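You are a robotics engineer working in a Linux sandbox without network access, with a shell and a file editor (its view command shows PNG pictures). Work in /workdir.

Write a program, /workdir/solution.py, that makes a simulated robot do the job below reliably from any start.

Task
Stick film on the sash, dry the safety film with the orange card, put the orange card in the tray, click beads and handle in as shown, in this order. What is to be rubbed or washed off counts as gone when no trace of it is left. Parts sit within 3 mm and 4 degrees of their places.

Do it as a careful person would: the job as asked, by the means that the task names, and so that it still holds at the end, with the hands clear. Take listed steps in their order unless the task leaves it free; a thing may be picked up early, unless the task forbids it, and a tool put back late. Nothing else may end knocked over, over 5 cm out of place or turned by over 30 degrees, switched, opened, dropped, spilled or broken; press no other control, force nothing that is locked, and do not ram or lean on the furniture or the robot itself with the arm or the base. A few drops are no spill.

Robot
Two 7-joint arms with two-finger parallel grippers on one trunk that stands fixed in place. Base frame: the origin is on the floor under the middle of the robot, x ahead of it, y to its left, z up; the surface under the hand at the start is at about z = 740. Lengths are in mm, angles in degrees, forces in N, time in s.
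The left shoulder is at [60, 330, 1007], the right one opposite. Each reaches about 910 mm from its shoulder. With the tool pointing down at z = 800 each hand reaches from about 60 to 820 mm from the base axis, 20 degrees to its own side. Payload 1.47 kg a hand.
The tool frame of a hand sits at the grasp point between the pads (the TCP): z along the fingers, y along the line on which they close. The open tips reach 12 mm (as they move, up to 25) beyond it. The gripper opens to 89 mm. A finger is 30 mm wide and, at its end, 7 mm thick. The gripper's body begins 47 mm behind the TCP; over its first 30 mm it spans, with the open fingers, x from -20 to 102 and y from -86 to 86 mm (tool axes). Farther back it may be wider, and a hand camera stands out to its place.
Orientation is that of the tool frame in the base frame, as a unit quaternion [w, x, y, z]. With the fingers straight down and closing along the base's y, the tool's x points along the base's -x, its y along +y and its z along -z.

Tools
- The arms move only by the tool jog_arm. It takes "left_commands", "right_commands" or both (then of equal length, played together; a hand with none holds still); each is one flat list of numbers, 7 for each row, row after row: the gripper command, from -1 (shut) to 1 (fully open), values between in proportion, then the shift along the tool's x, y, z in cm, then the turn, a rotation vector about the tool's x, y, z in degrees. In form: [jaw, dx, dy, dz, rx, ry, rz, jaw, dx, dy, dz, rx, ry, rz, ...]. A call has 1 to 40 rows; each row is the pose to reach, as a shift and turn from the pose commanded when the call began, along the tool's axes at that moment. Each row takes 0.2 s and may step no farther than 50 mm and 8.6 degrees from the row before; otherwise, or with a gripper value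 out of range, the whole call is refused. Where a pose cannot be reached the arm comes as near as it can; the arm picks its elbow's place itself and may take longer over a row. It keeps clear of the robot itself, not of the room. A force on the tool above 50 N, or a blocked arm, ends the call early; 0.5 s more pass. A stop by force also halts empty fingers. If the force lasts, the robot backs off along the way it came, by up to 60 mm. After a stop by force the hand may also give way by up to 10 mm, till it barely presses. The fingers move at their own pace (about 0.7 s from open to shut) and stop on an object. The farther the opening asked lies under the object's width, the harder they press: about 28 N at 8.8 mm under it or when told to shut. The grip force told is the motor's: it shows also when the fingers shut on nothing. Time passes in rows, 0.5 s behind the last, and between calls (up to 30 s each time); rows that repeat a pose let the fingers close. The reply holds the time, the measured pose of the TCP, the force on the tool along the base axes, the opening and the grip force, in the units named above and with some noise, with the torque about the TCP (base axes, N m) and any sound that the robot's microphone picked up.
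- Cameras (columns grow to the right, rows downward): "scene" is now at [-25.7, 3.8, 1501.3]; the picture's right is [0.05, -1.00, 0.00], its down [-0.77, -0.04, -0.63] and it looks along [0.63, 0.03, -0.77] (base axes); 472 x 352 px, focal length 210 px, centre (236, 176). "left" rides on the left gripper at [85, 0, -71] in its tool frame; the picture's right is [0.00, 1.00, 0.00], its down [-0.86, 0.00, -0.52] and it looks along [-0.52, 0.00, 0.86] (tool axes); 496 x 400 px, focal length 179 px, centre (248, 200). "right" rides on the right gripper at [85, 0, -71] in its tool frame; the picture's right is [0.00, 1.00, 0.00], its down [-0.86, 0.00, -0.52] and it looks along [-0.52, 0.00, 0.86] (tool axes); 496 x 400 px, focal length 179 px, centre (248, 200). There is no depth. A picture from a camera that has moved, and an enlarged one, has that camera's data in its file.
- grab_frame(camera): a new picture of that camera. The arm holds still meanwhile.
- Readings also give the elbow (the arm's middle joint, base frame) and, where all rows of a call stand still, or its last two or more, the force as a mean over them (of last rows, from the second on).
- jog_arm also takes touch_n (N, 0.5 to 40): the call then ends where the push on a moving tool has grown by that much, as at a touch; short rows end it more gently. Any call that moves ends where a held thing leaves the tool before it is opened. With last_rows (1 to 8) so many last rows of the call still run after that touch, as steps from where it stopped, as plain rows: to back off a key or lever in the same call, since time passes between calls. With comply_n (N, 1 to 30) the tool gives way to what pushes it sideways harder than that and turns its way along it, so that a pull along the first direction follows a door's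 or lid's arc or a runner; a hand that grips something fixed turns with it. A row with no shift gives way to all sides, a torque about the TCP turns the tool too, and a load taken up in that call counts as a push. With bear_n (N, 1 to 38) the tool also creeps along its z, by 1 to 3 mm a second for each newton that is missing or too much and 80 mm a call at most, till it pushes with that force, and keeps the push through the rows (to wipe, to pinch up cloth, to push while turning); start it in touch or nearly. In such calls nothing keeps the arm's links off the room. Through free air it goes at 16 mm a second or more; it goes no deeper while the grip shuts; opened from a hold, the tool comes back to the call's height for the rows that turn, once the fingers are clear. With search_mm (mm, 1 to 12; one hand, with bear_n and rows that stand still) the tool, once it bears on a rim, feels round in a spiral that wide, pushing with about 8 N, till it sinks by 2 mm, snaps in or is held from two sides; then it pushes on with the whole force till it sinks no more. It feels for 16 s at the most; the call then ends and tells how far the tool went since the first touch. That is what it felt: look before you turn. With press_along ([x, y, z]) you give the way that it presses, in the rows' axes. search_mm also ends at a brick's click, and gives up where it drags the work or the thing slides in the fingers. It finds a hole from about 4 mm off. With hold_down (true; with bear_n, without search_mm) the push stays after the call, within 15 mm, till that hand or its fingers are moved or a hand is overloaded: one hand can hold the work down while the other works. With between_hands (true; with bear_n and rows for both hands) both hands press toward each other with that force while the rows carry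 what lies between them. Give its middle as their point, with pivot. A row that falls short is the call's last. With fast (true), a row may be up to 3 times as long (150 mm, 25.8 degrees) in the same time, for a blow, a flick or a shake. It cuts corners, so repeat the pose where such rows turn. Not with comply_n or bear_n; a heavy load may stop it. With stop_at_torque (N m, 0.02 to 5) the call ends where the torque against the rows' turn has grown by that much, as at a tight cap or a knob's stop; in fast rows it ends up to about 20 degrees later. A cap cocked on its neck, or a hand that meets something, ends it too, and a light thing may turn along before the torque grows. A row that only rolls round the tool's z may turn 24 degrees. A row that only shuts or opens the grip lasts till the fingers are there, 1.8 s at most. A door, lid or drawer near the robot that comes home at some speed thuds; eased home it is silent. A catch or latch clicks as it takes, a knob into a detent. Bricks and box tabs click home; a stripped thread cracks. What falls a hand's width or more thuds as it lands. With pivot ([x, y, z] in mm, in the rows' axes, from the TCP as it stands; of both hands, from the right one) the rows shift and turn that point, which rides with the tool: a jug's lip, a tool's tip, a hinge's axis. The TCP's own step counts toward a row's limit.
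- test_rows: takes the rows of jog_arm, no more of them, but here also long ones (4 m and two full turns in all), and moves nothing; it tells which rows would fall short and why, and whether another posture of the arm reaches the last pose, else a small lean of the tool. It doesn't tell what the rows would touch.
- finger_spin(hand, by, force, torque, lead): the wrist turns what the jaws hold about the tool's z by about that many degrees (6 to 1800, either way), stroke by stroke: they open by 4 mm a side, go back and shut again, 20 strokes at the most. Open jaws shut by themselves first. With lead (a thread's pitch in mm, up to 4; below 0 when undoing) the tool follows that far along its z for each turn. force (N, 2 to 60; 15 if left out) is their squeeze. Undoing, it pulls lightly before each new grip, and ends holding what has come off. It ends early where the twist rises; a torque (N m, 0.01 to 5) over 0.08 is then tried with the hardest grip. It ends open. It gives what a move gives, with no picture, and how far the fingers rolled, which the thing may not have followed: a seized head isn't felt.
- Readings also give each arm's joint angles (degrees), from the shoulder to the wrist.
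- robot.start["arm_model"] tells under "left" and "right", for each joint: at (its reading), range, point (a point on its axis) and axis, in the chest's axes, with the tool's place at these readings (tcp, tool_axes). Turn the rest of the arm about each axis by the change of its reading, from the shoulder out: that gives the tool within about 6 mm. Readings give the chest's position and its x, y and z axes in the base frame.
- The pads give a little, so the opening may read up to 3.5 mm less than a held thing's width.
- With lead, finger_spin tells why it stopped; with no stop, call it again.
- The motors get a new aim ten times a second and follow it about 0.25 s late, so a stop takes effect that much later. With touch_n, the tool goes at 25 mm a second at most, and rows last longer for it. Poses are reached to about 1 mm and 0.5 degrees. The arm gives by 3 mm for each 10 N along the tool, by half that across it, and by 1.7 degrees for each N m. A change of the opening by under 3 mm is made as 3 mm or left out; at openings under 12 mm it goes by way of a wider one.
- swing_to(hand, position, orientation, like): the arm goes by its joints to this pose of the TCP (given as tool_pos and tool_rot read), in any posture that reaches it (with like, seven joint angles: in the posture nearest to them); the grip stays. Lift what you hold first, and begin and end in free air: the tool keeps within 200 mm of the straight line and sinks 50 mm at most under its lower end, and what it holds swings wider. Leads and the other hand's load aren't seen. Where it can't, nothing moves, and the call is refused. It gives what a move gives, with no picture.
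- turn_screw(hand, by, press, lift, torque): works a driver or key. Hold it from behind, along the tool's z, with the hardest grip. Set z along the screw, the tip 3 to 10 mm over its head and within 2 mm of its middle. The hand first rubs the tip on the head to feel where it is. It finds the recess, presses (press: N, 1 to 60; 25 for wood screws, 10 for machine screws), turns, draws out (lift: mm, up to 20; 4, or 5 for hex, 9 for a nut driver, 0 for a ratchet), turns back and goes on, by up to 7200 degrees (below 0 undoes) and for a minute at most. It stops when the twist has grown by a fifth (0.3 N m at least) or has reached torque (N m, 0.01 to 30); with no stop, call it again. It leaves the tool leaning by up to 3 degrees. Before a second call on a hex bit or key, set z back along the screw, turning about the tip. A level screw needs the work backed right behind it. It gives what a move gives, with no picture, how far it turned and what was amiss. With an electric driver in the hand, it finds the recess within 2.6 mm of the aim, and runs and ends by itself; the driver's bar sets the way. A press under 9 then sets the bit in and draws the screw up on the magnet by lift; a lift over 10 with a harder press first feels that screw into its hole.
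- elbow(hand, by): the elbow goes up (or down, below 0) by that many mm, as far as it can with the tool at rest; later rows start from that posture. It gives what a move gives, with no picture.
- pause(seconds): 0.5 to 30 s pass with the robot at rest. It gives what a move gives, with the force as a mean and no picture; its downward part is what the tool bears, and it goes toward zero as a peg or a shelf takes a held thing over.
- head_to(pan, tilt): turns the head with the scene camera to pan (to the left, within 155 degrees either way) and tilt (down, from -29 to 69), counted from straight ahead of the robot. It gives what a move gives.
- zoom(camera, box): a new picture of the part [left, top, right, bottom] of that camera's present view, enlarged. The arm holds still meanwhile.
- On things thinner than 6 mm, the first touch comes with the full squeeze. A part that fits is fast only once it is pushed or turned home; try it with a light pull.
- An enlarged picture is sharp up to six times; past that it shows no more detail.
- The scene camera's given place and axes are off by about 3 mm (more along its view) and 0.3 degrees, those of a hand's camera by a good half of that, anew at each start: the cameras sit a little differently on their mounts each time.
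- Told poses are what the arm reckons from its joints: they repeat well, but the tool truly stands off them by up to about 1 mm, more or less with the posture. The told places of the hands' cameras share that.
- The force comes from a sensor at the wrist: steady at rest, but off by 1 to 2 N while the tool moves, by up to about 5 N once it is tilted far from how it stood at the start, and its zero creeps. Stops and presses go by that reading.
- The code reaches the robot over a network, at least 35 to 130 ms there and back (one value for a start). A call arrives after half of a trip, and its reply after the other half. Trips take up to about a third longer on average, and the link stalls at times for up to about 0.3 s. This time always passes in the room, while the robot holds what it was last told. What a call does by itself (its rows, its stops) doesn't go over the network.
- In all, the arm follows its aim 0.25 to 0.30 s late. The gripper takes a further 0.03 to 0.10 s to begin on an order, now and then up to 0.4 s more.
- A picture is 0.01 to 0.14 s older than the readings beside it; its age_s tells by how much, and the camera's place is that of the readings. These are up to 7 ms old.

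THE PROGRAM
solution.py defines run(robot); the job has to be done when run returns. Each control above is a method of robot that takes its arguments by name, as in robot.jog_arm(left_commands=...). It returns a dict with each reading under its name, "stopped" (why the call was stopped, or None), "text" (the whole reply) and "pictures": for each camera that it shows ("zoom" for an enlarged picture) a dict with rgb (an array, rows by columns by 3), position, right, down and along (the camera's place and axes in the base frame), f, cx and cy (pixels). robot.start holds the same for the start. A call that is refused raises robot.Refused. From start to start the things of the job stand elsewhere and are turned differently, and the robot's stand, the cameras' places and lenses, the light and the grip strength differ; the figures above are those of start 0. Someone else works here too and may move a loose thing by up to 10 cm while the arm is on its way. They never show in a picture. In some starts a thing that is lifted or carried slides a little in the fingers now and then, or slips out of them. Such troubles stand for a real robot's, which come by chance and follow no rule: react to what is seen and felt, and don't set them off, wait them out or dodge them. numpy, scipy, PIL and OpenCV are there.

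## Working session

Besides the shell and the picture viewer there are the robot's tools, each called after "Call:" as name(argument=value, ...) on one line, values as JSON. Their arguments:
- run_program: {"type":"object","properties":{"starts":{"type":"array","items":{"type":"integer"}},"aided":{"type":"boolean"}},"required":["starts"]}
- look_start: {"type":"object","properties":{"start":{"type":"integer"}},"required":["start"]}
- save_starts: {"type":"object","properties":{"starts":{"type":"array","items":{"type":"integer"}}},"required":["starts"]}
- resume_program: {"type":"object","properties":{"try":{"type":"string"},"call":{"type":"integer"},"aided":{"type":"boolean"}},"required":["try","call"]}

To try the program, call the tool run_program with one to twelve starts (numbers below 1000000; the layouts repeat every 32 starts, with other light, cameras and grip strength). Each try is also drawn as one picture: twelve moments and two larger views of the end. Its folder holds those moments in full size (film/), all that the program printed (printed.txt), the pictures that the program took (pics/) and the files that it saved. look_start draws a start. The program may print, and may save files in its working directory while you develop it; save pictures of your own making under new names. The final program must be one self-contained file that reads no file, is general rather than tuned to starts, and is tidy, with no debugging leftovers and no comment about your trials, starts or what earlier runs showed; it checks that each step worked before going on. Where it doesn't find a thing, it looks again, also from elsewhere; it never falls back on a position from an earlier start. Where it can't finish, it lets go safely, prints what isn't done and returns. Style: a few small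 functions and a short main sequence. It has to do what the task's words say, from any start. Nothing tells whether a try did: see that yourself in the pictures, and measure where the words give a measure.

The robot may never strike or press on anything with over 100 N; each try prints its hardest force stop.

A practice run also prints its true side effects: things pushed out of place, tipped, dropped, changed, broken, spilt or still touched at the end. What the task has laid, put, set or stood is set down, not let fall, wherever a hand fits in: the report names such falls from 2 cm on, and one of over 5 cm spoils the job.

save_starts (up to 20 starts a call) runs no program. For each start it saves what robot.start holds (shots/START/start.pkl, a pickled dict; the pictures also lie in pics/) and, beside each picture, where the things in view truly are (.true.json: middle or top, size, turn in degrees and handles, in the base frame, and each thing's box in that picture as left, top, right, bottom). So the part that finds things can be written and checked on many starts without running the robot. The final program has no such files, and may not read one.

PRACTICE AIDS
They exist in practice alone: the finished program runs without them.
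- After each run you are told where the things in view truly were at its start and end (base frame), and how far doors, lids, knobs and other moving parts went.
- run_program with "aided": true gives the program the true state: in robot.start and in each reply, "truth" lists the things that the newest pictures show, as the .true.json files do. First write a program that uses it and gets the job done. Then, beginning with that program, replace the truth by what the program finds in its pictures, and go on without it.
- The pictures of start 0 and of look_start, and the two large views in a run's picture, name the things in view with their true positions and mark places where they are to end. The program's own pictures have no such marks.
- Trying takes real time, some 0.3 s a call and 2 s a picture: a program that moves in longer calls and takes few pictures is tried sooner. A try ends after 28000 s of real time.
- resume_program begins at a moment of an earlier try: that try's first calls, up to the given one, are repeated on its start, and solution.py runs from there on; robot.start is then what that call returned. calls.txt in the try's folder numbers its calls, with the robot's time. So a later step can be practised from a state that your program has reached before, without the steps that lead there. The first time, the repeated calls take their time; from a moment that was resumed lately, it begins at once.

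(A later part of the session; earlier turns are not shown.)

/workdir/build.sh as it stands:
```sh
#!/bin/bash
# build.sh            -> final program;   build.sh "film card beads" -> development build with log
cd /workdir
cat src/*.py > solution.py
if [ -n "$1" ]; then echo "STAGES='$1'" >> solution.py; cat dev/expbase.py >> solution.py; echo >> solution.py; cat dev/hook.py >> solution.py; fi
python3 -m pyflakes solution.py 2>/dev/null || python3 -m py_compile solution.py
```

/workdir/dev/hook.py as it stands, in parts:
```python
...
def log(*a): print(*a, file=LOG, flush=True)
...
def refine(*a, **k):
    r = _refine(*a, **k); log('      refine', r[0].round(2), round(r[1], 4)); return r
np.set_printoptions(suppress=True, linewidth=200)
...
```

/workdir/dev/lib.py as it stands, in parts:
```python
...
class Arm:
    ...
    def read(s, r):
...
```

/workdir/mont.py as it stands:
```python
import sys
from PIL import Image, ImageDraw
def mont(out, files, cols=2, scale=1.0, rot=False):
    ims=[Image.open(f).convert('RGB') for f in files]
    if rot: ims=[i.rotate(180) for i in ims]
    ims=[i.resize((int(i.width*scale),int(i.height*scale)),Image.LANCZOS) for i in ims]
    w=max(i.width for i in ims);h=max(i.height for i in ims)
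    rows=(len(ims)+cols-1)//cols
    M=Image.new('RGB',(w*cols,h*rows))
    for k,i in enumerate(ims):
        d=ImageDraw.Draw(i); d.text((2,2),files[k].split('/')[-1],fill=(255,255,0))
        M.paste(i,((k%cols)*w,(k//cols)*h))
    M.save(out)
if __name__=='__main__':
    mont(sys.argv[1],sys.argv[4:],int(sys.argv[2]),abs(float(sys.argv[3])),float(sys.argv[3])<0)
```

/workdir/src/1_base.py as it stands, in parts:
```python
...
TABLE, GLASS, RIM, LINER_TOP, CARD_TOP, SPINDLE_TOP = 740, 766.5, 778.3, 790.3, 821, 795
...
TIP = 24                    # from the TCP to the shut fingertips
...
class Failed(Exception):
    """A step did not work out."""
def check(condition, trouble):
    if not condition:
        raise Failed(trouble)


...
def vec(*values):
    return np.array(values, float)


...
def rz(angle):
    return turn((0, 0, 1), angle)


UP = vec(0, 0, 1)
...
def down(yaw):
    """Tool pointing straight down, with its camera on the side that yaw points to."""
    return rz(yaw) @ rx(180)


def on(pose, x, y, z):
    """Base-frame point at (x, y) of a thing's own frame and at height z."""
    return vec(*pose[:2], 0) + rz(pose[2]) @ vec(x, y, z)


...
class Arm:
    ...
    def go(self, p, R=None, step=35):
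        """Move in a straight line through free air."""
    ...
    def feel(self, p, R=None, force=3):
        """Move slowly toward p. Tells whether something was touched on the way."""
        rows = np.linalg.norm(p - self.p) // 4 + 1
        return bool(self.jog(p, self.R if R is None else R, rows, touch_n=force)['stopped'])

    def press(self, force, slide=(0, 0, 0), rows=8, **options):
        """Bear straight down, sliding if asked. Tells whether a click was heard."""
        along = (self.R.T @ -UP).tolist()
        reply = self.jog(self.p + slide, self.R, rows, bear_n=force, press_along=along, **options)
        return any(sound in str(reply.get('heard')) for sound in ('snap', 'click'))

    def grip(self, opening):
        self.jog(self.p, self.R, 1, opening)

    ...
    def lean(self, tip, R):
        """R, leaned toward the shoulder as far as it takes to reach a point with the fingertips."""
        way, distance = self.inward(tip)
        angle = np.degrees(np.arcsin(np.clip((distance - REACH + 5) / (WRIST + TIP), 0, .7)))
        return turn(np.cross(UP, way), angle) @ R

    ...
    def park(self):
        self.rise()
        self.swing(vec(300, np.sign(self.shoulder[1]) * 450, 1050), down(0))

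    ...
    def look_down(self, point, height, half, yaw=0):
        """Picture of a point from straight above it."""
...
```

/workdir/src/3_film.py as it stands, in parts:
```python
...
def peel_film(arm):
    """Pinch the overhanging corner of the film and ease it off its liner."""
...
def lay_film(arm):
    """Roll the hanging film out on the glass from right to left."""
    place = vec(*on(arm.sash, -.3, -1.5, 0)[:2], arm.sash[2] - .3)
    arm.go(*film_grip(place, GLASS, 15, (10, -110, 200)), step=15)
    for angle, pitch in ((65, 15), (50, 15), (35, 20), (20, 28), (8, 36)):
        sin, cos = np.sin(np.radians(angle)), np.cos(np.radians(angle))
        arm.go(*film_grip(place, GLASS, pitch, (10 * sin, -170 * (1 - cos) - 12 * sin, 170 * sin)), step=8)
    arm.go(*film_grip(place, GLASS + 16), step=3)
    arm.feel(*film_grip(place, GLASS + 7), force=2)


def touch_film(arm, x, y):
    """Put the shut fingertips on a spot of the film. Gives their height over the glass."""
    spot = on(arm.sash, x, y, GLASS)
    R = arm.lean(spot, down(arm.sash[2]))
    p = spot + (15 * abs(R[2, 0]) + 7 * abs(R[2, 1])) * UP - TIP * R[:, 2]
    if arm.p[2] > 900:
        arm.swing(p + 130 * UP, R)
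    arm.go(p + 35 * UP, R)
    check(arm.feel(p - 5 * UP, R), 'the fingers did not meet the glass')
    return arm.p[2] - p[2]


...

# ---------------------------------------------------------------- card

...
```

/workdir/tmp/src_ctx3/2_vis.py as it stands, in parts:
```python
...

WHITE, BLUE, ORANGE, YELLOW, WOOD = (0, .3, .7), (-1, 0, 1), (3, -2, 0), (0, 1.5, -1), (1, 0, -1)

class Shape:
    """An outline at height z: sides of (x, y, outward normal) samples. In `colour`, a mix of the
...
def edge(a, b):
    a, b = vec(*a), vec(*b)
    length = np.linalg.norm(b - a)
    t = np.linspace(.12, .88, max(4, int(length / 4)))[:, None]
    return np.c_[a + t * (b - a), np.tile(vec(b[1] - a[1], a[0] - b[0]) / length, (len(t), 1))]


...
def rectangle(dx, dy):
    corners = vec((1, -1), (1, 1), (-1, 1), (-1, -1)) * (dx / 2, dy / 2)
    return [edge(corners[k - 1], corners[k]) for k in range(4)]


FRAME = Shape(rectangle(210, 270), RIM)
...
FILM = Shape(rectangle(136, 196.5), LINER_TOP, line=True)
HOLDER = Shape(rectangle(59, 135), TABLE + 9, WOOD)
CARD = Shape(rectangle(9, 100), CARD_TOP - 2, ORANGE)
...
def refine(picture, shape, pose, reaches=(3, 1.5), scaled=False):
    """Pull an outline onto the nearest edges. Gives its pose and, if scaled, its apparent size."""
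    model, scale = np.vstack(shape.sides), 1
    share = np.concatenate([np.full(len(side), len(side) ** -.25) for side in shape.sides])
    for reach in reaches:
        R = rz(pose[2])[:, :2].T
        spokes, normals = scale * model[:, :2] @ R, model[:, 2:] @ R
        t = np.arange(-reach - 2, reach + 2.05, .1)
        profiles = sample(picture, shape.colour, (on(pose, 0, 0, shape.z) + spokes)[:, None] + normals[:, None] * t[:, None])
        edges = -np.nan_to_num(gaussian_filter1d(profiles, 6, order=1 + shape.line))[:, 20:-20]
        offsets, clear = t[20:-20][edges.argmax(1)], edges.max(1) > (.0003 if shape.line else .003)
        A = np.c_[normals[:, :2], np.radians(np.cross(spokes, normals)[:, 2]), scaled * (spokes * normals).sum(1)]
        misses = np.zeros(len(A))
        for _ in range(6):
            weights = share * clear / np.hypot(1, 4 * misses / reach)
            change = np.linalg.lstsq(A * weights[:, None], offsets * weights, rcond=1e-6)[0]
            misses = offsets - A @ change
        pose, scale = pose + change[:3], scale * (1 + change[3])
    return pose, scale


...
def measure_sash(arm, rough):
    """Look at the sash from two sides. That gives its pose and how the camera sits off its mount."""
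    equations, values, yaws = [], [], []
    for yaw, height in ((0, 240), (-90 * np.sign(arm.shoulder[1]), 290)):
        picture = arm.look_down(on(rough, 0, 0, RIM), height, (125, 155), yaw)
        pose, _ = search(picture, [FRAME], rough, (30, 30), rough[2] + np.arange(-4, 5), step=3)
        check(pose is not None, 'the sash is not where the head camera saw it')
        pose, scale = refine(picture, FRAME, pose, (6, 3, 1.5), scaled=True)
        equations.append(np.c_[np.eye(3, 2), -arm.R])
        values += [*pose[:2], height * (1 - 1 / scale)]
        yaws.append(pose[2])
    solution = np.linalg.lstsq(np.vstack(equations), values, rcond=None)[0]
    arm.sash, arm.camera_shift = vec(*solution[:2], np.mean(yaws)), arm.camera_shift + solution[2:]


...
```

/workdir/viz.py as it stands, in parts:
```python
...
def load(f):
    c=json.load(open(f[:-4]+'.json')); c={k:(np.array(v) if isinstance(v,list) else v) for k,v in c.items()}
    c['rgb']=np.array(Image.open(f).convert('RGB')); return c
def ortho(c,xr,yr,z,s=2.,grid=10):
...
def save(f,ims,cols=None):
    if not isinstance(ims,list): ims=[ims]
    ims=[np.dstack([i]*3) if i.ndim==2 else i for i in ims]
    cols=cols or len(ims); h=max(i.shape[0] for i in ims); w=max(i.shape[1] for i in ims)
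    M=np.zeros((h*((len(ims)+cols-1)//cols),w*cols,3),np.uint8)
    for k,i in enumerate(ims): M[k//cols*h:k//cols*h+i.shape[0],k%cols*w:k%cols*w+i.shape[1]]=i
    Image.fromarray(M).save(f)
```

```bash
cd /workdir && python3 - <<'E'
import json,glob
for f in sorted(glob.glob('shots/3/pics/*.true.json'))[:1]+sorted(glob.glob('shots/3/*.true.json'))[:1]:
    d=json.load(open(f))
    for t in (d if isinstance(d,list) else d['things']): print(json.dumps(t)[:330])
E
ls runs/042_start3/pics/*zoom.png | tail -7; python3 mont.py tmp/m.png 2 1.3 $(ls runs/042_start3/pics/*zoom.png | tail -5 | head -3) $(ls runs/042_start1/pics/*zoom.png | tail -1)
```

```text
{"name": "safety film", "centre": [594.0, 160.0, 790.0], "size": [196.0, 136.0, 0.0], "yaw": -90.0, "tilt": 0, "foot_top_z": [790.0, 791.0], "box": [204, 206, 276, 243]}
{"name": "orange card", "centre": [413.0, 85.0, 785.0], "size": [100.0, 8.0, 72.0], "yaw": -90.0, "tilt": 5, "foot_top_z": [749.0, 821.0], "box": [183, 160, 230, 174]}
{"name": "tray", "top": [434.0, 233.0, 744.0], "size": [116.0, 130.0], "yaw": -89.0}
{"name": "long bead", "centre": [592.0, -570.0, 745.0], "size": [199.0, 11.0, 20.0], "yaw": 17.0, "tilt": 90, "foot_top_z": [740.0, 751.0], "box": [0, 205, 39, 240]}
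{"name": "short bead", "centre": [380.0, -224.0, 745.0], "size": [11.0, 116.0, 20.0], "yaw": 164.0, "tilt": 90, "foot_top_z": [740.0, 751.0], "box": [59, 137, 112, 158]}
{"name": "long bead", "centre": [678.0, -411.0, 745.0], "size": [199.0, 11.0, 20.0], "yaw": 67.0, "tilt": 90, "foot_top_z": [740.0, 751.0], "box": [37, 225, 105, 247]}
{"name": "short bead", "centre": [590.0, -411.0, 745.0], "size": [11.0, 116.0, 20.0], "yaw": 8.0, "tilt": 90, "foot_top_z": [740.0, 751.0], "box": [38, 210, 78, 221]}
{"name": "sash handle", "centre": [497.0, -393.0, 749.0], "size": [106.0, 21.0, 18.0], "yaw": -44.0, "tilt": 0, "foot_top_z": [740.0, 758.0], "box": [35, 175, 55, 203]}
{"name": "drip tray", "centre": [434.0, 233.0, 751.0], "size": [125.0, 140.0, 22.0], "yaw": -89.0, "tilt": 0, "foot_top_z": [740.0, 762.0], "box": [243, 141, 294, 194]}
{"name": "small sash", "centre": [540.0, -150.0, 773.0], "size": [270.0, 210.0, 45.0], "yaw": -90.0, "tilt": 0, "foot_top_z": [750.0, 795.0], "box": [63, 169, 186, 236]}
runs/042_start3/pics/341_zoom.png
runs/042_start3/pics/364_zoom.png
runs/042_start3/pics/368_zoom.png
runs/042_start3/pics/383_zoom.png
runs/042_start3/pics/387_zoom.png
runs/042_start3/pics/396_zoom.png
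runs/042_start3/pics/401_zoom.png
```

View /workdir/tmp/m.png

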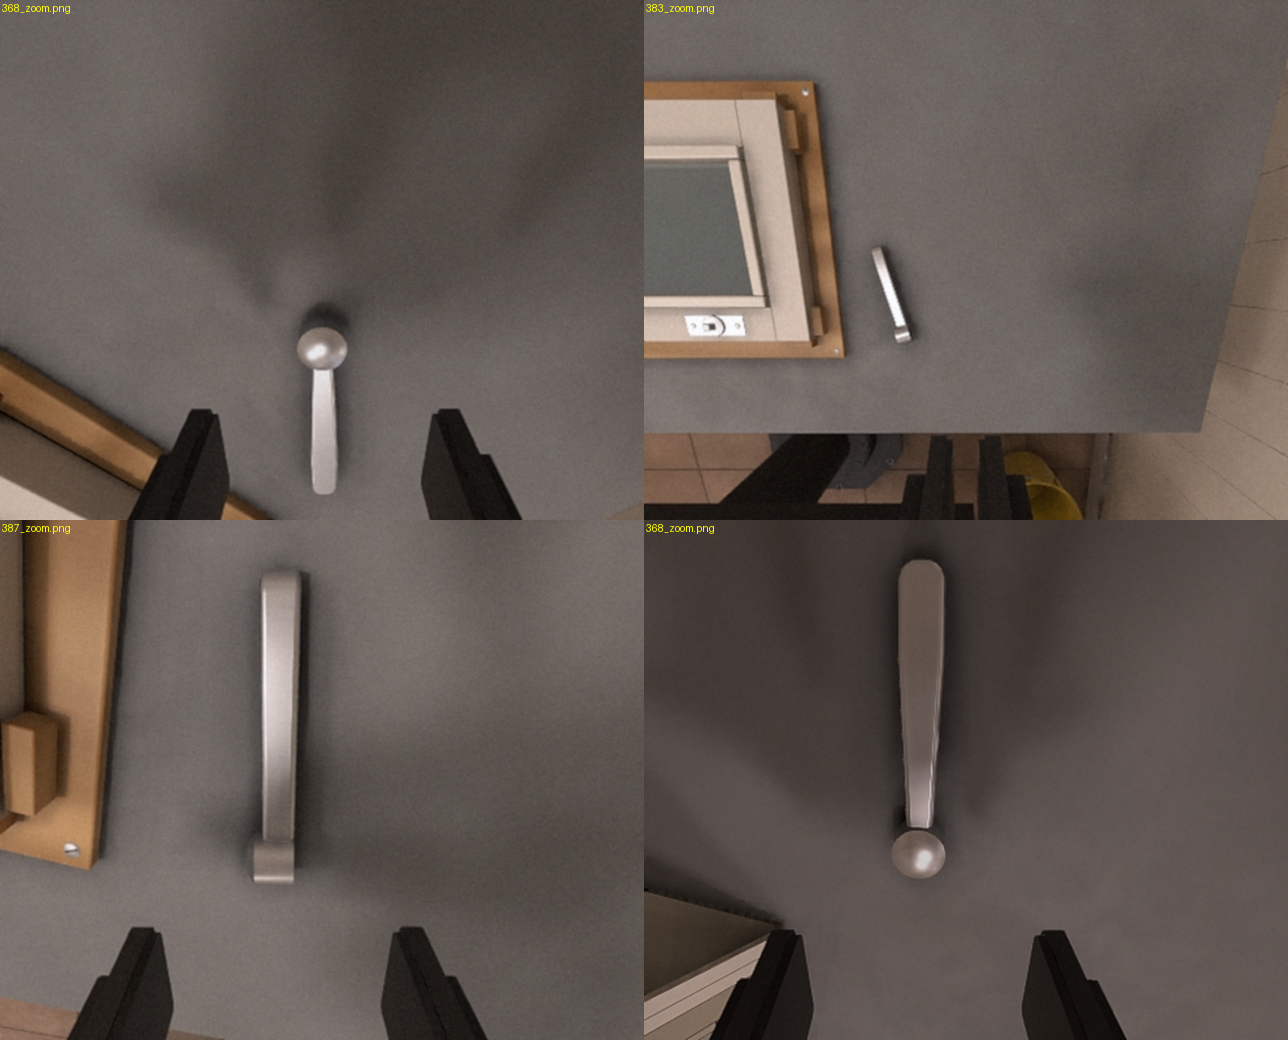

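```bash
cd /workdir && cat viz.py | head -30; python3 - <<'E'
s=open('src/2_vis.py').read()
s=s.replace('''        edges = -np.nan_to_num(gaussian_filter1d(profiles, 6, order=1 + shape.line))[:, 20:-20]
        offsets, clear = t[20:-20][edges.argmax(1)], edges.max(1) > (.0003 if shape.line else .003)
''','''        if shape.line:
            smooth = gaussian_filter1d(profiles, 3)
            edges = np.nan_to_num(smooth - np.maximum(np.roll(smooth, 12, 1), np.roll(smooth, -12, 1)))[:, 20:-20]
        else:
            edges = -np.nan_to_num(gaussian_filter1d(profiles, 6, order=1))[:, 20:-20]
        offsets, clear = t[20:-20][edges.argmax(1)], edges.max(1) > (.03 if shape.line else .003)
''')
s=s.replace('''HOLDER = Shape''','''LAID_FILM = Shape([edge((-30, -98), (68, -98)), edge((68, -98), (68, 98)), edge((68, 98), (20, 98))], GLASS + .5, line=True)
RECESS = Shape(rectangle(140, 200)[:3], RIM, DARK)
HOLDER = Shape''')
s=s.replace("WHITE, BLUE, ORANGE, YELLOW, WOOD = (0, .3, .7), (-1, 0, 1), (3, -2, 0), (0, 1.5, -1), (1, 0, -1)",
"WHITE, DARK = (0, .3, .7), (0, -.3, -.7)\nBLUE, ORANGE, YELLOW, WOOD = (-1, 0, 1), (3, -2, 0), (0, 1.5, -1), (1, 0, -1)")
open('src/2_vis.py','w').write(s)
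E
cat > tmp/t_laid.py <<'E'
exec(open('src/1_base.py').read()); exec(open('src/2_vis.py').read())
from viz import load
np.set_printoptions(suppress=True,precision=2,linewidth=200)
print([s[0] for s in rectangle(140,200)])
rng=np.random.default_rng(0)
for s,c in ((1,(590,-100)),(3,(540,-150)),(6,(590,0))):
    pic=load(f'runs/042_start{s}/pics/055_zoom')
    r=refine(pic,RECESS,vec(*c,0),(5,3,1.5))[0]
    print(s,r)
    for k in range(5):
        g=r+(k>0)*rng.uniform(-1,1,3)*(5,5,2.5)
        print('   ',g-r,refine(pic,LAID_FILM,g,(12,6,3,1.5))[0]-r)
E
PYTHONPATH=. python3 tmp/t_laid.py
```

```text
import json,numpy as np,cv2,glob
from PIL import Image
exec(open('/workdir/dev/lib.py').read())
np.set_printoptions(precision=2,suppress=True,linewidth=160)
def load(f):
    c=json.load(open(f[:-4]+'.json')); c={k:(np.array(v) if isinstance(v,list) else v) for k,v in c.items()}
    c['rgb']=np.array(Image.open(f).convert('RGB')); return c
def ortho(c,xr,yr,z,s=2.,grid=10):
    xs=np.arange(xr[1],xr[0],-1/s); ys=np.arange(yr[1],yr[0],-1/s)
    X,Y=np.meshgrid(xs,ys,indexing='ij')
    uv=(project(c,np.stack([X,Y,0*X+z],-1))-.5).astype(np.float32)
    im=cv2.remap(c['rgb'],uv[...,0],uv[...,1],cv2.INTER_CUBIC)
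    if grid:
        for x in range(int(np.ceil(xr[0]/grid)*grid),int(xr[1]),grid):
            r=int(round((xr[1]-x)*s)); im[min(r,im.shape[0]-1),::4]=(0,255,255); cv2.putText(im,str(x),(0,r-1),0,.35,(255,255,0))
        for y in range(int(np.ceil(yr[0]/grid)*grid),int(yr[1]),grid):
            r=int(round((yr[1]-y)*s)); im[::4,min(r,im.shape[1]-1)]=(0,255,255)
            if y%(2*grid)==0: cv2.putText(im,str(y),(r,10),0,.35,(255,255,0))
    return im
def save(f,ims,cols=None):
    if not isinstance(ims,list): ims=[ims]
    ims=[np.dstack([i]*3) if i.ndim==2 else i for i in ims]
    cols=cols or len(ims); h=max(i.shape[0] for i in ims); w=max(i.shape[1] for i in ims)
    M=np.zeros((h*((len(ims)+cols-1)//cols),w*cols,3),np.uint8)
    for k,i in enumerate(ims): M[k//cols*h:k//cols*h+i.shape[0],k%cols*w:k%cols*w+i.shape[1]]=i
    Image.fromarray(M).save(f)Traceback (most recent call last):
  File "/workdir/tmp/t_laid.py", line 1, in <module>
    exec(open('src/1_base.py').read()); exec(open('src/2_vis.py').read())
    ~~~~^^^^^^^^^^^^^^^^^^^^^^^^^^^^^^
  File "<string>", line 6, in <module>
ModuleNotFoundError: No module named 'cv2'
```

```bash
cd /workdir && echo $PYTHONPATH; sed -i "1i import sys; sys.path.insert(0,'.')" tmp/t_laid.py && sed -i "s/055_zoom'/055_zoom.png'/" tmp/t_laid.py && python3 tmp/t_laid.py
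```

```text
[array([ -53.2, -100. ,    0. ,   -1. ]), array([ 70., -76.,   1.,   0.]), array([ 53.2, 100. ,   0. ,   1. ]), array([-70.,  76.,  -1.,   0.])]
1 [590.82 -99.78  -0.24]
    [0. 0. 0.] [-0.05  0.61 -0.81]
    [-4.83  3.13  2.06] [-0.06  0.61 -0.81]
    [1.07 2.29 0.22] [-0.06  0.6  -0.8 ]
    [ 4.35  3.16 -2.49] [-0.06  0.6  -0.82]
    [ 3.57 -4.66  1.15] [-0.06  0.6  -0.8 ]
3 [ 540.04 -150.4     0.09]
    [0. 0. 0.] [-1.81 -0.7  -0.13]
    [-2.   -0.77 -2.36] [-1.81 -0.7  -0.13]
    [-3.76  1.71  0.74] [-1.8  -0.71 -0.12]
    [ 1.15 -1.16  2.49] [-1.81 -0.7  -0.14]
    [4.81 1.86 0.75] [-1.8  -0.7  -0.13]
6 [589.94   0.05   0.08]
    [0. 0. 0.] [-1.92 -1.4  -0.53]
    [ 2.21  0.25 -0.95] [-1.91 -1.4  -0.53]
    [-0.14  3.89  2.17] [-1.91 -1.41 -0.53]
    [-1.42  0.72 -0.89] [-1.92 -1.41 -0.53]
    [ 0.94 -1.62 -0.54] [-1.92 -1.4  -0.53]
```

```bash
cd /workdir && cat > tmp/t_laid.py <<'E'
import glob
exec(open('src/1_base.py').read()); exec(open('src/2_vis.py').read())
from viz import load
np.set_printoptions(suppress=True,precision=2,linewidth=200)
A=Shape([edge((-30, -98.2), (68, -98.2)), edge((68, -98), (68, 60))], GLASS + .5, line=True)
FULL=Shape(rectangle(136,196.5),GLASS+.5,line=True)
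for s,c in ((1,(590,-100)),(3,(540,-150)),(6,(590,0))):
    fs=sorted(glob.glob(f'runs/042_start{s}/pics/*zoom.png'))
    for f in fs[6:8]:
        pic=load(f)
        r,sc=refine(pic,Shape(rectangle(140,200),RIM,DARK),vec(*c,0),(5,3,1.5),scaled=True)
        r=refine(pic,RECESS,vec(*c,0),(5,3,1.5))[0]
        print(s,r,round(sc,4),'LAID',refine(pic,LAID_FILM,r,(12,6,3,1.5))[0]-r,'A',refine(pic,A,r,(12,6,3,1.5))[0]-r,'FULL',refine(pic,FULL,r,(6,3,1.5))[0]-r)
E
python3 tmp/t_laid.py
```

```text
1 [590.82 -99.78  -0.24] 0.9985 LAID [-0.05  0.61 -0.81] A [ 0.07  0.73 -1.02] FULL [-0.04  0.83 -0.49]
1 [589.02 -99.38  -0.28] 1.0038 LAID [ 0.1  -0.13 -0.51] A [ 0.11  0.13 -0.5 ] FULL [ 0.15 -0.32 -0.47]
3 [ 540.04 -150.4     0.09] 1.0078 LAID [-1.81 -0.7  -0.13] A [-1.77 -0.86 -0.14] FULL [-1.84 -0.74 -0.08]
3 [ 541.56 -150.81    0.05] 1.0082 LAID [-1.72 -1.71 -0.13] A [-1.73 -1.66 -0.1 ] FULL [-1.71 -1.38 -0.17]
6 [589.94   0.05   0.08] 0.9806 LAID [-1.92 -1.4  -0.53] A [-1.9  -0.11 -0.46] FULL [-1.85 -0.94 -0.57]
```

```bash
cd /workdir && cat >> tmp/t_laid.py <<'E'
print()
B=Shape([edge((-30, -100), (70, -100)), edge((70, -100), (70, 60))], RIM, DARK)
for s,c in ((1,(590,-100)),(3,(540,-150)),(6,(590,0))):
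    fs=sorted(glob.glob(f'runs/042_start{s}/pics/*zoom.png'))
    for f in fs[6:8]:
        pic=load(f)
        r=refine(pic,B,vec(*c,0),(5,3,1.5))[0]
        print(s,r,'A',refine(pic,A,r,(12,6,3,1.5))[0]-r)
E
python3 tmp/t_laid.py | tail -6; python3 - <<'E'
from viz import *
import glob
ims=[]
for s,c in ((1,(590,-100)),(6,(590,0))):
    f=sorted(glob.glob(f'runs/042_start{s}/pics/*zoom.png'))[6]
    ims.append(ortho(load(f),(c[0]-85,c[0]+85),(c[1]-115,c[1]+115),767,s=3,grid=0))
save('tmp/m.png',ims)
E
```

```text
1 [590.81 -99.61  -0.19] A [ 0.07  0.55 -1.05]
1 [589.   -99.7   -0.28] A [ 0.13  0.45 -0.5 ]
3 [ 540.03 -150.36    0.14] A [-1.74 -0.87 -0.21]
3 [ 541.55 -151.63    0.08] A [-1.72 -0.86 -0.14]
6 [589.94   0.05   0.1 ] A [-1.9  -0.11 -0.48]
```

View /workdir/tmp/m.png

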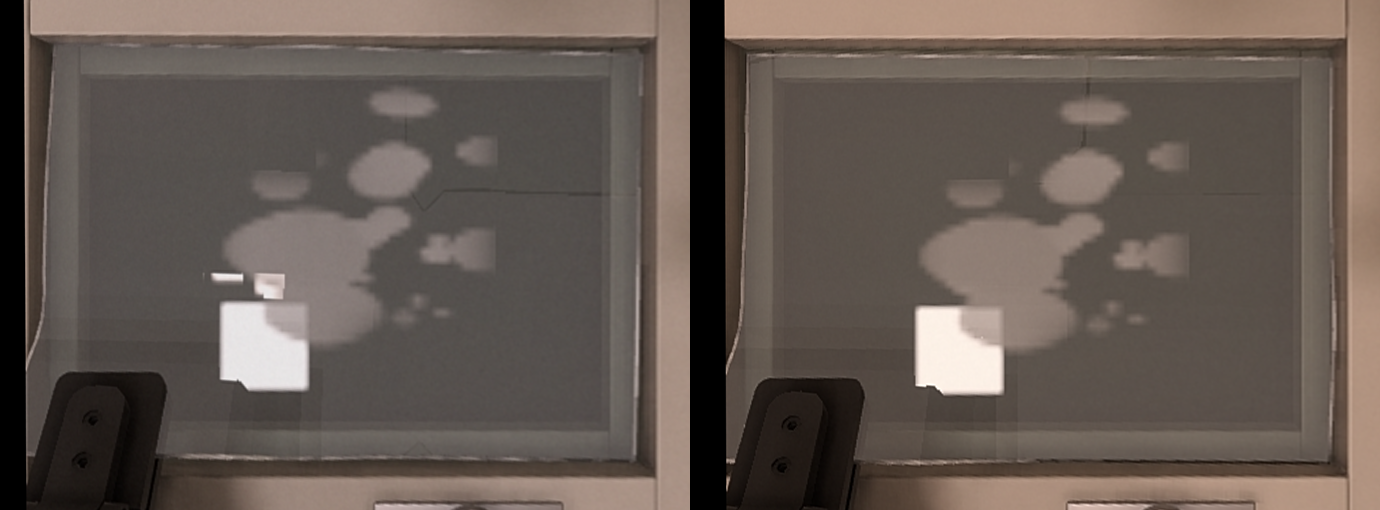

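```bash
cd /workdir && python3 - <<'E'
s=open('src/2_vis.py').read()
a=s.index('LAID_FILM ='); b=s.index('HOLDER =')
s=s[:a]+'''LAID_FILM = Shape([edge((-30, -98), (68, -98)), edge((68, -98), (68, 60))], GLASS + .5, line=True)
RECESS = Shape([edge((-30, -100), (70, -100)), edge((70, -100), (70, 60))], RIM, DARK)
'''+s[b:]
s=s.replace('''Gives its pose and, if scaled, its apparent size."""''','''Gives its pose, its apparent size (if scaled)
    and the share of it that fits."""''')
s=s.replace("    return pose, scale\n","    return pose, scale, np.mean(clear & (np.abs(misses) < 1))\n")
s=s.replace("pose, scale = refine(picture, FRAME","pose, scale, _ = refine(picture, FRAME")
open('src/2_vis.py','w').write(s)

s=open('src/3_film.py').read()
s=s.replace("place = vec(*on(arm.sash, -.3, -1.5, 0)[:2], arm.sash[2] - .3)","place = vec(*on(arm.sash, -1.5, 0, 0)[:2], arm.sash[2])")
a=s.index('def touch_film'); b=s.index('# ---------------------------------------------------------------- card')
s=s[:a]+'''def align_film(left, right):
    """Slide the wet film about with the left hand until the right camera sees it square in the recess."""
    spot, centre = on(right.sash, 20, -20, GLASS), on(left.sash, 0, 0, 0)
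    right.look_down(spot, 250, (70, 100))
    for limit in (.8, 1, 1.2, 1.4, 1.6, 1.8, 2, 2):
        picture = right.picture(spot, (70, 100))
        recess = refine(picture, RECESS, right.sash, (5, 3, 1.5))[0]
        film, _, fit = refine(picture, LAID_FILM, recess, (12, 6, 3, 1.5))
        x, y, yaw = film - recess
        log('      ALIGN', np.round([x, y, yaw, fit], 2))
        check(fit > .3, 'the film is not to be seen on the glass')
        if max(abs(x) + 1.7 * abs(yaw), abs(y) + 1.2 * abs(yaw)) < limit:
            return
        left.go(centre - (x, y, 0) + rz(-yaw) @ (left.p - centre), rz(-yaw) @ left.R)
    raise Failed('the film will not lie square in the recess')


def press_corner(arm, a, b):
    """Press a corner of the film onto the glass with the shut fingertips, and leave them on it."""
    spot = on(arm.sash, 45 * a, 73 * b, GLASS)
    R = arm.lean(spot, down(arm.sash[2]))
    p = spot + (15 * abs(R[2, 0]) + 7 * abs(R[2, 1])) * UP - TIP * R[:, 2]
    arm.go(arm.p + max(0, p[2] + 35 - arm.p[2]) * UP)
    arm.go(p + 35 * UP, R)
    check(arm.feel(p - 5 * UP, R), 'the fingers did not meet the glass')
    log('      CORNER', a, b, round(arm.p[2] - p[2], 1))
    arm.press(7, rows=3)
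    if arm.p[2] > p[2] + 2.5:
        arm.press(22, rz(arm.sash[2]) @ vec(-3 * a, -3 * b, 0), rows=20)
    check(arm.p[2] < p[2] + 4, 'a corner of the film rests on the frame')


def fix_film(left, right):
    """The right hand sticks the far corners down and holds the film while the left lets go of it."""
    right.grip(0)
    press_corner(right, 1, -1)
    press_corner(right, 1, 1)
    left.grip(12)
    left.go(left.p - 50 * left.R[:, 2], step=5)
    left.park()
    press_corner(right, -1, 1)
    press_corner(right, -1, -1)
    picture = right.look_down(on(right.sash, 20, -20, GLASS), 250, (90, 120))
    recess = refine(picture, RECESS, right.sash, (5, 3, 1.5))[0]
    film, _, fit = refine(picture, LAID_FILM, recess, (12, 6, 3, 1.5))
    log('      FINAL', np.round([*(film - recess), fit], 2))
    right.park()


def stick_film(left, right):
    peel_film(left)
    lay_film(left)
    align_film(left, right)
    fix_film(left, right)


'''+s[b:]
open('src/3_film.py','w').write(s)
h=open('dev/hook.py').read()
h=h.replace("round(r[1], 4)); return r","round(r[1], 4), round(r[2], 2)); return r")
open('dev/hook.py','w').write(h)
E
./build.sh "film card beads"
```

```text
(no output)
```

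Call:
run_program(starts=[2,4,5,6,7,8,9,10], aided=true)

```text
start 2: the program ran to its end; ended at 435 s after 294 calls; force stops 0; side effects: none; picture: runs/043_start2/film.png
truly, at the start (base frame, mm): safety film middle [644.0, 310.0, 790.0], turned -90.0 degrees; orange card middle [463.0, 235.0, 785.0], turned -90.0 degrees; tray top [513.0, 432.0, 744.0], turned -101.0 degrees; long bead middle [665.0, -368.0, 745.0], turned -114.0 degrees; short bead middle [452.0, -220.0, 745.0], turned 71.0 degrees; long bead middle [767.0, -136.0, 745.0], turned -106.0 degrees; short bead middle [428.0, -57.0, 745.0], turned -170.0 degrees; sash handle middle [483.0, -343.0, 749.0], turned -128.0 degrees; small sash middle [590.0, 0.0, 773.0], turned -90.0 degrees; drip tray middle [513.0, 432.0, 751.0], turned -101.0 degrees
truly, at the end (base frame, mm): safety film middle [592.0, -1.0, 767.0], turned -90.0 degrees; orange card middle [509.0, 409.0, 747.0], turned 169.0 degrees; tray top [513.0, 432.0, 744.0], turned -101.0 degrees; long bead middle [655.0, 0.0, 777.0], turned 90.0 degrees; short bead middle [452.0, -220.0, 745.0], turned 71.0 degrees; long bead middle [526.0, 0.0, 777.0], turned 90.0 degrees; short bead middle [428.0, -57.0, 745.0], turned -170.0 degrees; sash handle middle [483.0, -343.0, 749.0], turned -128.0 degrees; drip tray middle [513.0, 432.0, 751.0], turned -101.0 degrees
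FAILED 375.0 the bead did not click in
FAILED 402.0 the bead is not to be seen
FAILED 428.9 the bead is not to be seen
GAVE UP gave up

start 4: the program ran to its end; ended at 88 s after 62 calls; force stops 0; side effects: sash film is still touched; picture: runs/043_start4/film.png
truly, at the start (base frame, mm): safety film middle [644.0, 260.0, 790.0], turned -90.0 degrees; orange card middle [463.0, 185.0, 785.0], turned -90.0 degrees; tray top [508.0, 372.0, 744.0], turned -115.0 degrees; long bead middle [442.0, -283.0, 745.0], turned 100.0 degrees; short bead middle [421.0, -56.0, 745.0], turned 6.0 degrees; long bead middle [756.0, -291.0, 745.0], turned 71.0 degrees; short bead middle [577.0, -354.0, 745.0], turned 85.0 degrees; sash handle middle [598.0, -428.0, 749.0], turned -153.0 degrees; drip tray middle [508.0, 372.0, 751.0], turned -115.0 degrees; small sash middle [590.0, -50.0, 773.0], turned -90.0 degrees
truly, at the end (base frame, mm): safety film middle [592.0, -47.0, 785.0], turned -90.0 degrees; orange card middle [463.0, 185.0, 785.0], turned -90.0 degrees; tray top [508.0, 372.0, 744.0], turned -115.0 degrees; long bead middle [442.0, -283.0, 745.0], turned 100.0 degrees; short bead middle [421.0, -56.0, 745.0], turned 6.0 degrees; long bead middle [756.0, -291.0, 745.0], turned 71.0 degrees; short bead middle [577.0, -354.0, 745.0], turned 85.0 degrees; sash handle middle [598.0, -428.0, 749.0], turned -153.0 degrees; small sash middle [590.0, -49.0, 773.0], turned -90.0 degrees; drip tray middle [508.0, 372.0, 751.0], turned -115.0 degrees; sash leaflet middle [936.0, -121.0, 873.0], turned -85.0 degrees
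GAVE UP the film will not lie square in the recess

start 5: the program ran to its end; ended at 531 s after 371 calls; force stops 0; side effects: none; picture: runs/043_start5/film.png
truly, at the start (base frame, mm): safety film middle [594.0, 260.0, 790.0], turned -90.0 degrees; orange card middle [413.0, 185.0, 785.0], turned -90.0 degrees; tray top [455.0, 372.0, 744.0], turned -56.0 degrees; long bead middle [481.0, -505.0, 745.0], turned -166.0 degrees; short bead middle [396.0, -396.0, 745.0], turned 137.0 degrees; long bead middle [758.0, -382.0, 745.0], turned -26.0 degrees; short bead middle [533.0, -356.0, 745.0], turned 79.0 degrees; sash handle middle [625.0, -327.0, 749.0], turned -94.0 degrees; small sash middle [540.0, -50.0, 773.0], turned -90.0 degrees; drip tray middle [455.0, 372.0, 751.0], turned -56.0 degrees
truly, at the end (base frame, mm): safety film middle [541.0, -50.0, 767.0], turned -90.0 degrees; orange card middle [466.0, 351.0, 747.0], turned -146.0 degrees; tray top [455.0, 372.0, 744.0], turned -56.0 degrees; long bead middle [604.0, -49.0, 777.0], turned 90.0 degrees; short bead middle [540.0, -144.0, 777.0], turned 90.0 degrees; long bead middle [475.0, -49.0, 777.0], turned -90.0 degrees; short bead middle [539.0, 45.0, 777.0], turned 90.0 degrees; sash handle middle [451.0, -47.0, 794.0], turned -91.0 degrees; drip tray middle [455.0, 372.0, 751.0], turned -56.0 degrees
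FAILED 489.8 the handle is not between the fingers

start 6: the program ran to its end; ended at 84 s after 61 calls; force stops 0; side effects: sash film is still touched; picture: runs/043_start6/film.png
truly, at the start (base frame, mm): safety film middle [644.0, 310.0, 790.0], turned -90.0 degrees; orange card middle [463.0, 235.0, 785.0], turned -90.0 degrees; tray top [524.0, 433.0, 744.0], turned -84.0 degrees; long bead middle [557.0, -244.0, 745.0], turned 159.0 degrees; short bead middle [626.0, -430.0, 745.0], turned 71.0 degrees; long bead middle [698.0, -353.0, 745.0], turned -170.0 degrees; short bead middle [759.0, -135.0, 745.0], turned 174.0 degrees; sash handle middle [437.0, 2.0, 749.0], turned -76.0 degrees; small sash middle [590.0, 0.0, 773.0], turned -90.0 degrees; drip tray middle [524.0, 433.0, 751.0], turned -84.0 degrees
truly, at the end (base frame, mm): safety film middle [590.0, 0.0, 784.0], turned -90.0 degrees; orange card middle [463.0, 235.0, 785.0], turned -90.0 degrees; tray top [524.0, 433.0, 744.0], turned -84.0 degrees; long bead middle [557.0, -244.0, 745.0], turned 159.0 degrees; short bead middle [626.0, -430.0, 745.0], turned 71.0 degrees; long bead middle [698.0, -353.0, 745.0], turned -170.0 degrees; short bead middle [759.0, -135.0, 745.0], turned 174.0 degrees; sash handle middle [437.0, 2.0, 749.0], turned -76.0 degrees; small sash middle [590.0, 1.0, 773.0], turned -90.0 degrees; drip tray middle [524.0, 433.0, 751.0], turned -84.0 degrees; sash leaflet middle [918.0, 7.0, 873.0], turned -91.0 degrees
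GAVE UP the film will not lie square in the recess

start 7: the program ran to its end; ended at 436 s after 281 calls; force stops 0; side effects: sash short1 is still touched; picture: runs/043_start7/film.png
truly, at the start (base frame, mm): safety film middle [594.0, 210.0, 790.0], turned -90.0 degrees; orange card middle [413.0, 135.0, 785.0], turned -90.0 degrees; tray top [410.0, 277.0, 744.0], turned -96.0 degrees; long bead middle [643.0, -398.0, 745.0], turned 114.0 degrees; short bead middle [472.0, -369.0, 745.0], turned 89.0 degrees; long bead middle [486.0, -530.0, 745.0], turned 65.0 degrees; short bead middle [588.0, -273.0, 745.0], turned -93.0 degrees; sash handle middle [787.0, -368.0, 749.0], turned 175.0 degrees; small sash middle [540.0, -100.0, 773.0], turned -90.0 degrees; drip tray middle [410.0, 277.0, 751.0], turned -96.0 degrees; sash leaflet middle [823.0, -89.0, 873.0], turned -91.0 degrees
truly, at the end (base frame, mm): safety film middle [540.0, -100.0, 767.0], turned -90.0 degrees; orange card middle [410.0, 253.0, 747.0], turned 174.0 degrees; tray top [410.0, 277.0, 744.0], turned -96.0 degrees; long bead middle [604.0, -100.0, 777.0], turned 90.0 degrees; short bead middle [472.0, -369.0, 745.0], turned 89.0 degrees; long bead middle [476.0, -100.0, 777.0], turned -90.0 degrees; short bead middle [466.0, -130.0, 931.0], turned -4.0 degrees; sash handle middle [787.0, -368.0, 749.0], turned 175.0 degrees; small sash middle [540.0, -100.0, 773.0], turned -90.0 degrees; sash leaflet middle [823.0, -89.0, 873.0], turned -91.0 degrees; drip tray middle [410.0, 277.0, 751.0], turned -96.0 degrees
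FAILED 382.8 there was no room for a finger beside the bead
FAILED 435.5 the gasket of the bead cannot be made out
GAVE UP the gasket of the bead cannot be made out

start 8: the program ran to its end; ended at 374 s after 240 calls; force stops 0; side effects: none; picture: runs/043_start8/film.png
truly, at the start (base frame, mm): safety film middle [694.0, 210.0, 790.0], turned -90.0 degrees; orange card middle [513.0, 135.0, 785.0], turned -90.0 degrees; tray top [546.0, 328.0, 744.0], turned -84.0 degrees; long bead middle [562.0, -286.0, 745.0], turned 0.0 degrees; short bead middle [687.0, -490.0, 745.0], turned 42.0 degrees; long bead middle [818.0, -237.0, 745.0], turned -82.0 degrees; short bead middle [509.0, -393.0, 745.0], turned -65.0 degrees; sash handle middle [864.0, -429.0, 749.0], turned 79.0 degrees; small sash middle [640.0, -100.0, 773.0], turned -90.0 degrees; drip tray middle [546.0, 328.0, 751.0], turned -84.0 degrees
truly, at the end (base frame, mm): safety film middle [642.0, -101.0, 767.0], turned -90.0 degrees; orange card middle [550.0, 304.0, 747.0], turned -174.0 degrees; tray top [546.0, 328.0, 744.0], turned -84.0 degrees; long bead middle [705.0, -100.0, 777.0], turned -90.0 degrees; short bead middle [687.0, -490.0, 745.0], turned 42.0 degrees; long bead middle [865.0, -228.0, 745.0], turned -86.0 degrees; short bead middle [509.0, -393.0, 745.0], turned -65.0 degrees; sash handle middle [864.0, -429.0, 749.0], turned 79.0 degrees; drip tray middle [546.0, 328.0, 751.0], turned -84.0 degrees
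FAILED 307.3 the bead is not between the fingers
FAILED 336.1 the bead is not between the fingers
FAILED 364.7 the bead is not between the fingers
GAVE UP gave up

start 9: the program ran to its end; ended at 556 s after 358 calls; force stops 0; side effects: none; picture: runs/043_start9/film.png
truly, at the start (base frame, mm): safety film middle [694.0, 310.0, 790.0], turned -90.0 degrees; orange card middle [513.0, 235.0, 785.0], turned -90.0 degrees; tray top [521.0, 414.0, 744.0], turned -102.0 degrees; long bead middle [560.0, -447.0, 745.0], turned -78.0 degrees; short bead middle [799.0, -334.0, 745.0], turned -170.0 degrees; long bead middle [674.0, -205.0, 745.0], turned -175.0 degrees; short bead middle [705.0, -311.0, 745.0], turned -143.0 degrees; sash handle middle [479.0, -224.0, 749.0], turned -102.0 degrees; drip tray middle [521.0, 414.0, 751.0], turned -102.0 degrees; small sash middle [640.0, 0.0, 773.0], turned -90.0 degrees
truly, at the end (base frame, mm): safety film middle [641.0, 1.0, 767.0], turned -90.0 degrees; orange card middle [514.0, 391.0, 747.0], turned 168.0 degrees; tray top [521.0, 413.0, 744.0], turned -102.0 degrees; long bead middle [704.0, 0.0, 777.0], turned -90.0 degrees; short bead middle [640.0, 94.0, 777.0], turned -90.0 degrees; long bead middle [576.0, 0.0, 777.0], turned 90.0 degrees; short bead middle [640.0, -94.0, 777.0], turned -90.0 degrees; sash handle middle [552.0, 2.0, 794.0], turned -90.0 degrees; drip tray middle [521.0, 413.0, 751.0], turned -102.0 degrees

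start 10: the program ran to its end; ended at 90 s after 64 calls; force stops 0; side effects: sash film is still touched; picture: runs/043_start10/film.png
truly, at the start (base frame, mm): safety film middle [644.0, 160.0, 790.0], turned -90.0 degrees; orange card middle [463.0, 85.0, 785.0], turned -90.0 degrees; tray top [461.0, 249.0, 744.0], turned -81.0 degrees; long bead middle [508.0, -594.0, 745.0], turned -180.0 degrees; short bead middle [706.0, -483.0, 745.0], turned -129.0 degrees; long bead middle [490.0, -348.0, 745.0], turned 176.0 degrees; short bead middle [437.0, -444.0, 745.0], turned 58.0 degrees; sash handle middle [525.0, -453.0, 749.0], turned 84.0 degrees; drip tray middle [461.0, 249.0, 751.0], turned -81.0 degrees; small sash middle [590.0, -150.0, 773.0], turned -90.0 degrees
truly, at the end (base frame, mm): safety film middle [592.0, -151.0, 783.0], turned -89.0 degrees; orange card middle [463.0, 85.0, 785.0], turned -90.0 degrees; tray top [461.0, 249.0, 744.0], turned -81.0 degrees; long bead middle [508.0, -594.0, 745.0], turned -180.0 degrees; short bead middle [706.0, -483.0, 745.0], turned -129.0 degrees; long bead middle [490.0, -348.0, 745.0], turned 176.0 degrees; short bead middle [437.0, -444.0, 745.0], turned 58.0 degrees; sash handle middle [525.0, -453.0, 749.0], turned 84.0 degrees; small sash middle [591.0, -150.0, 773.0], turned -90.0 degrees; drip tray middle [461.0, 249.0, 751.0], turned -81.0 degrees; sash leaflet middle [937.0, -179.0, 873.0], turned -89.0 degrees
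GAVE UP the film will not lie square in the recess
```

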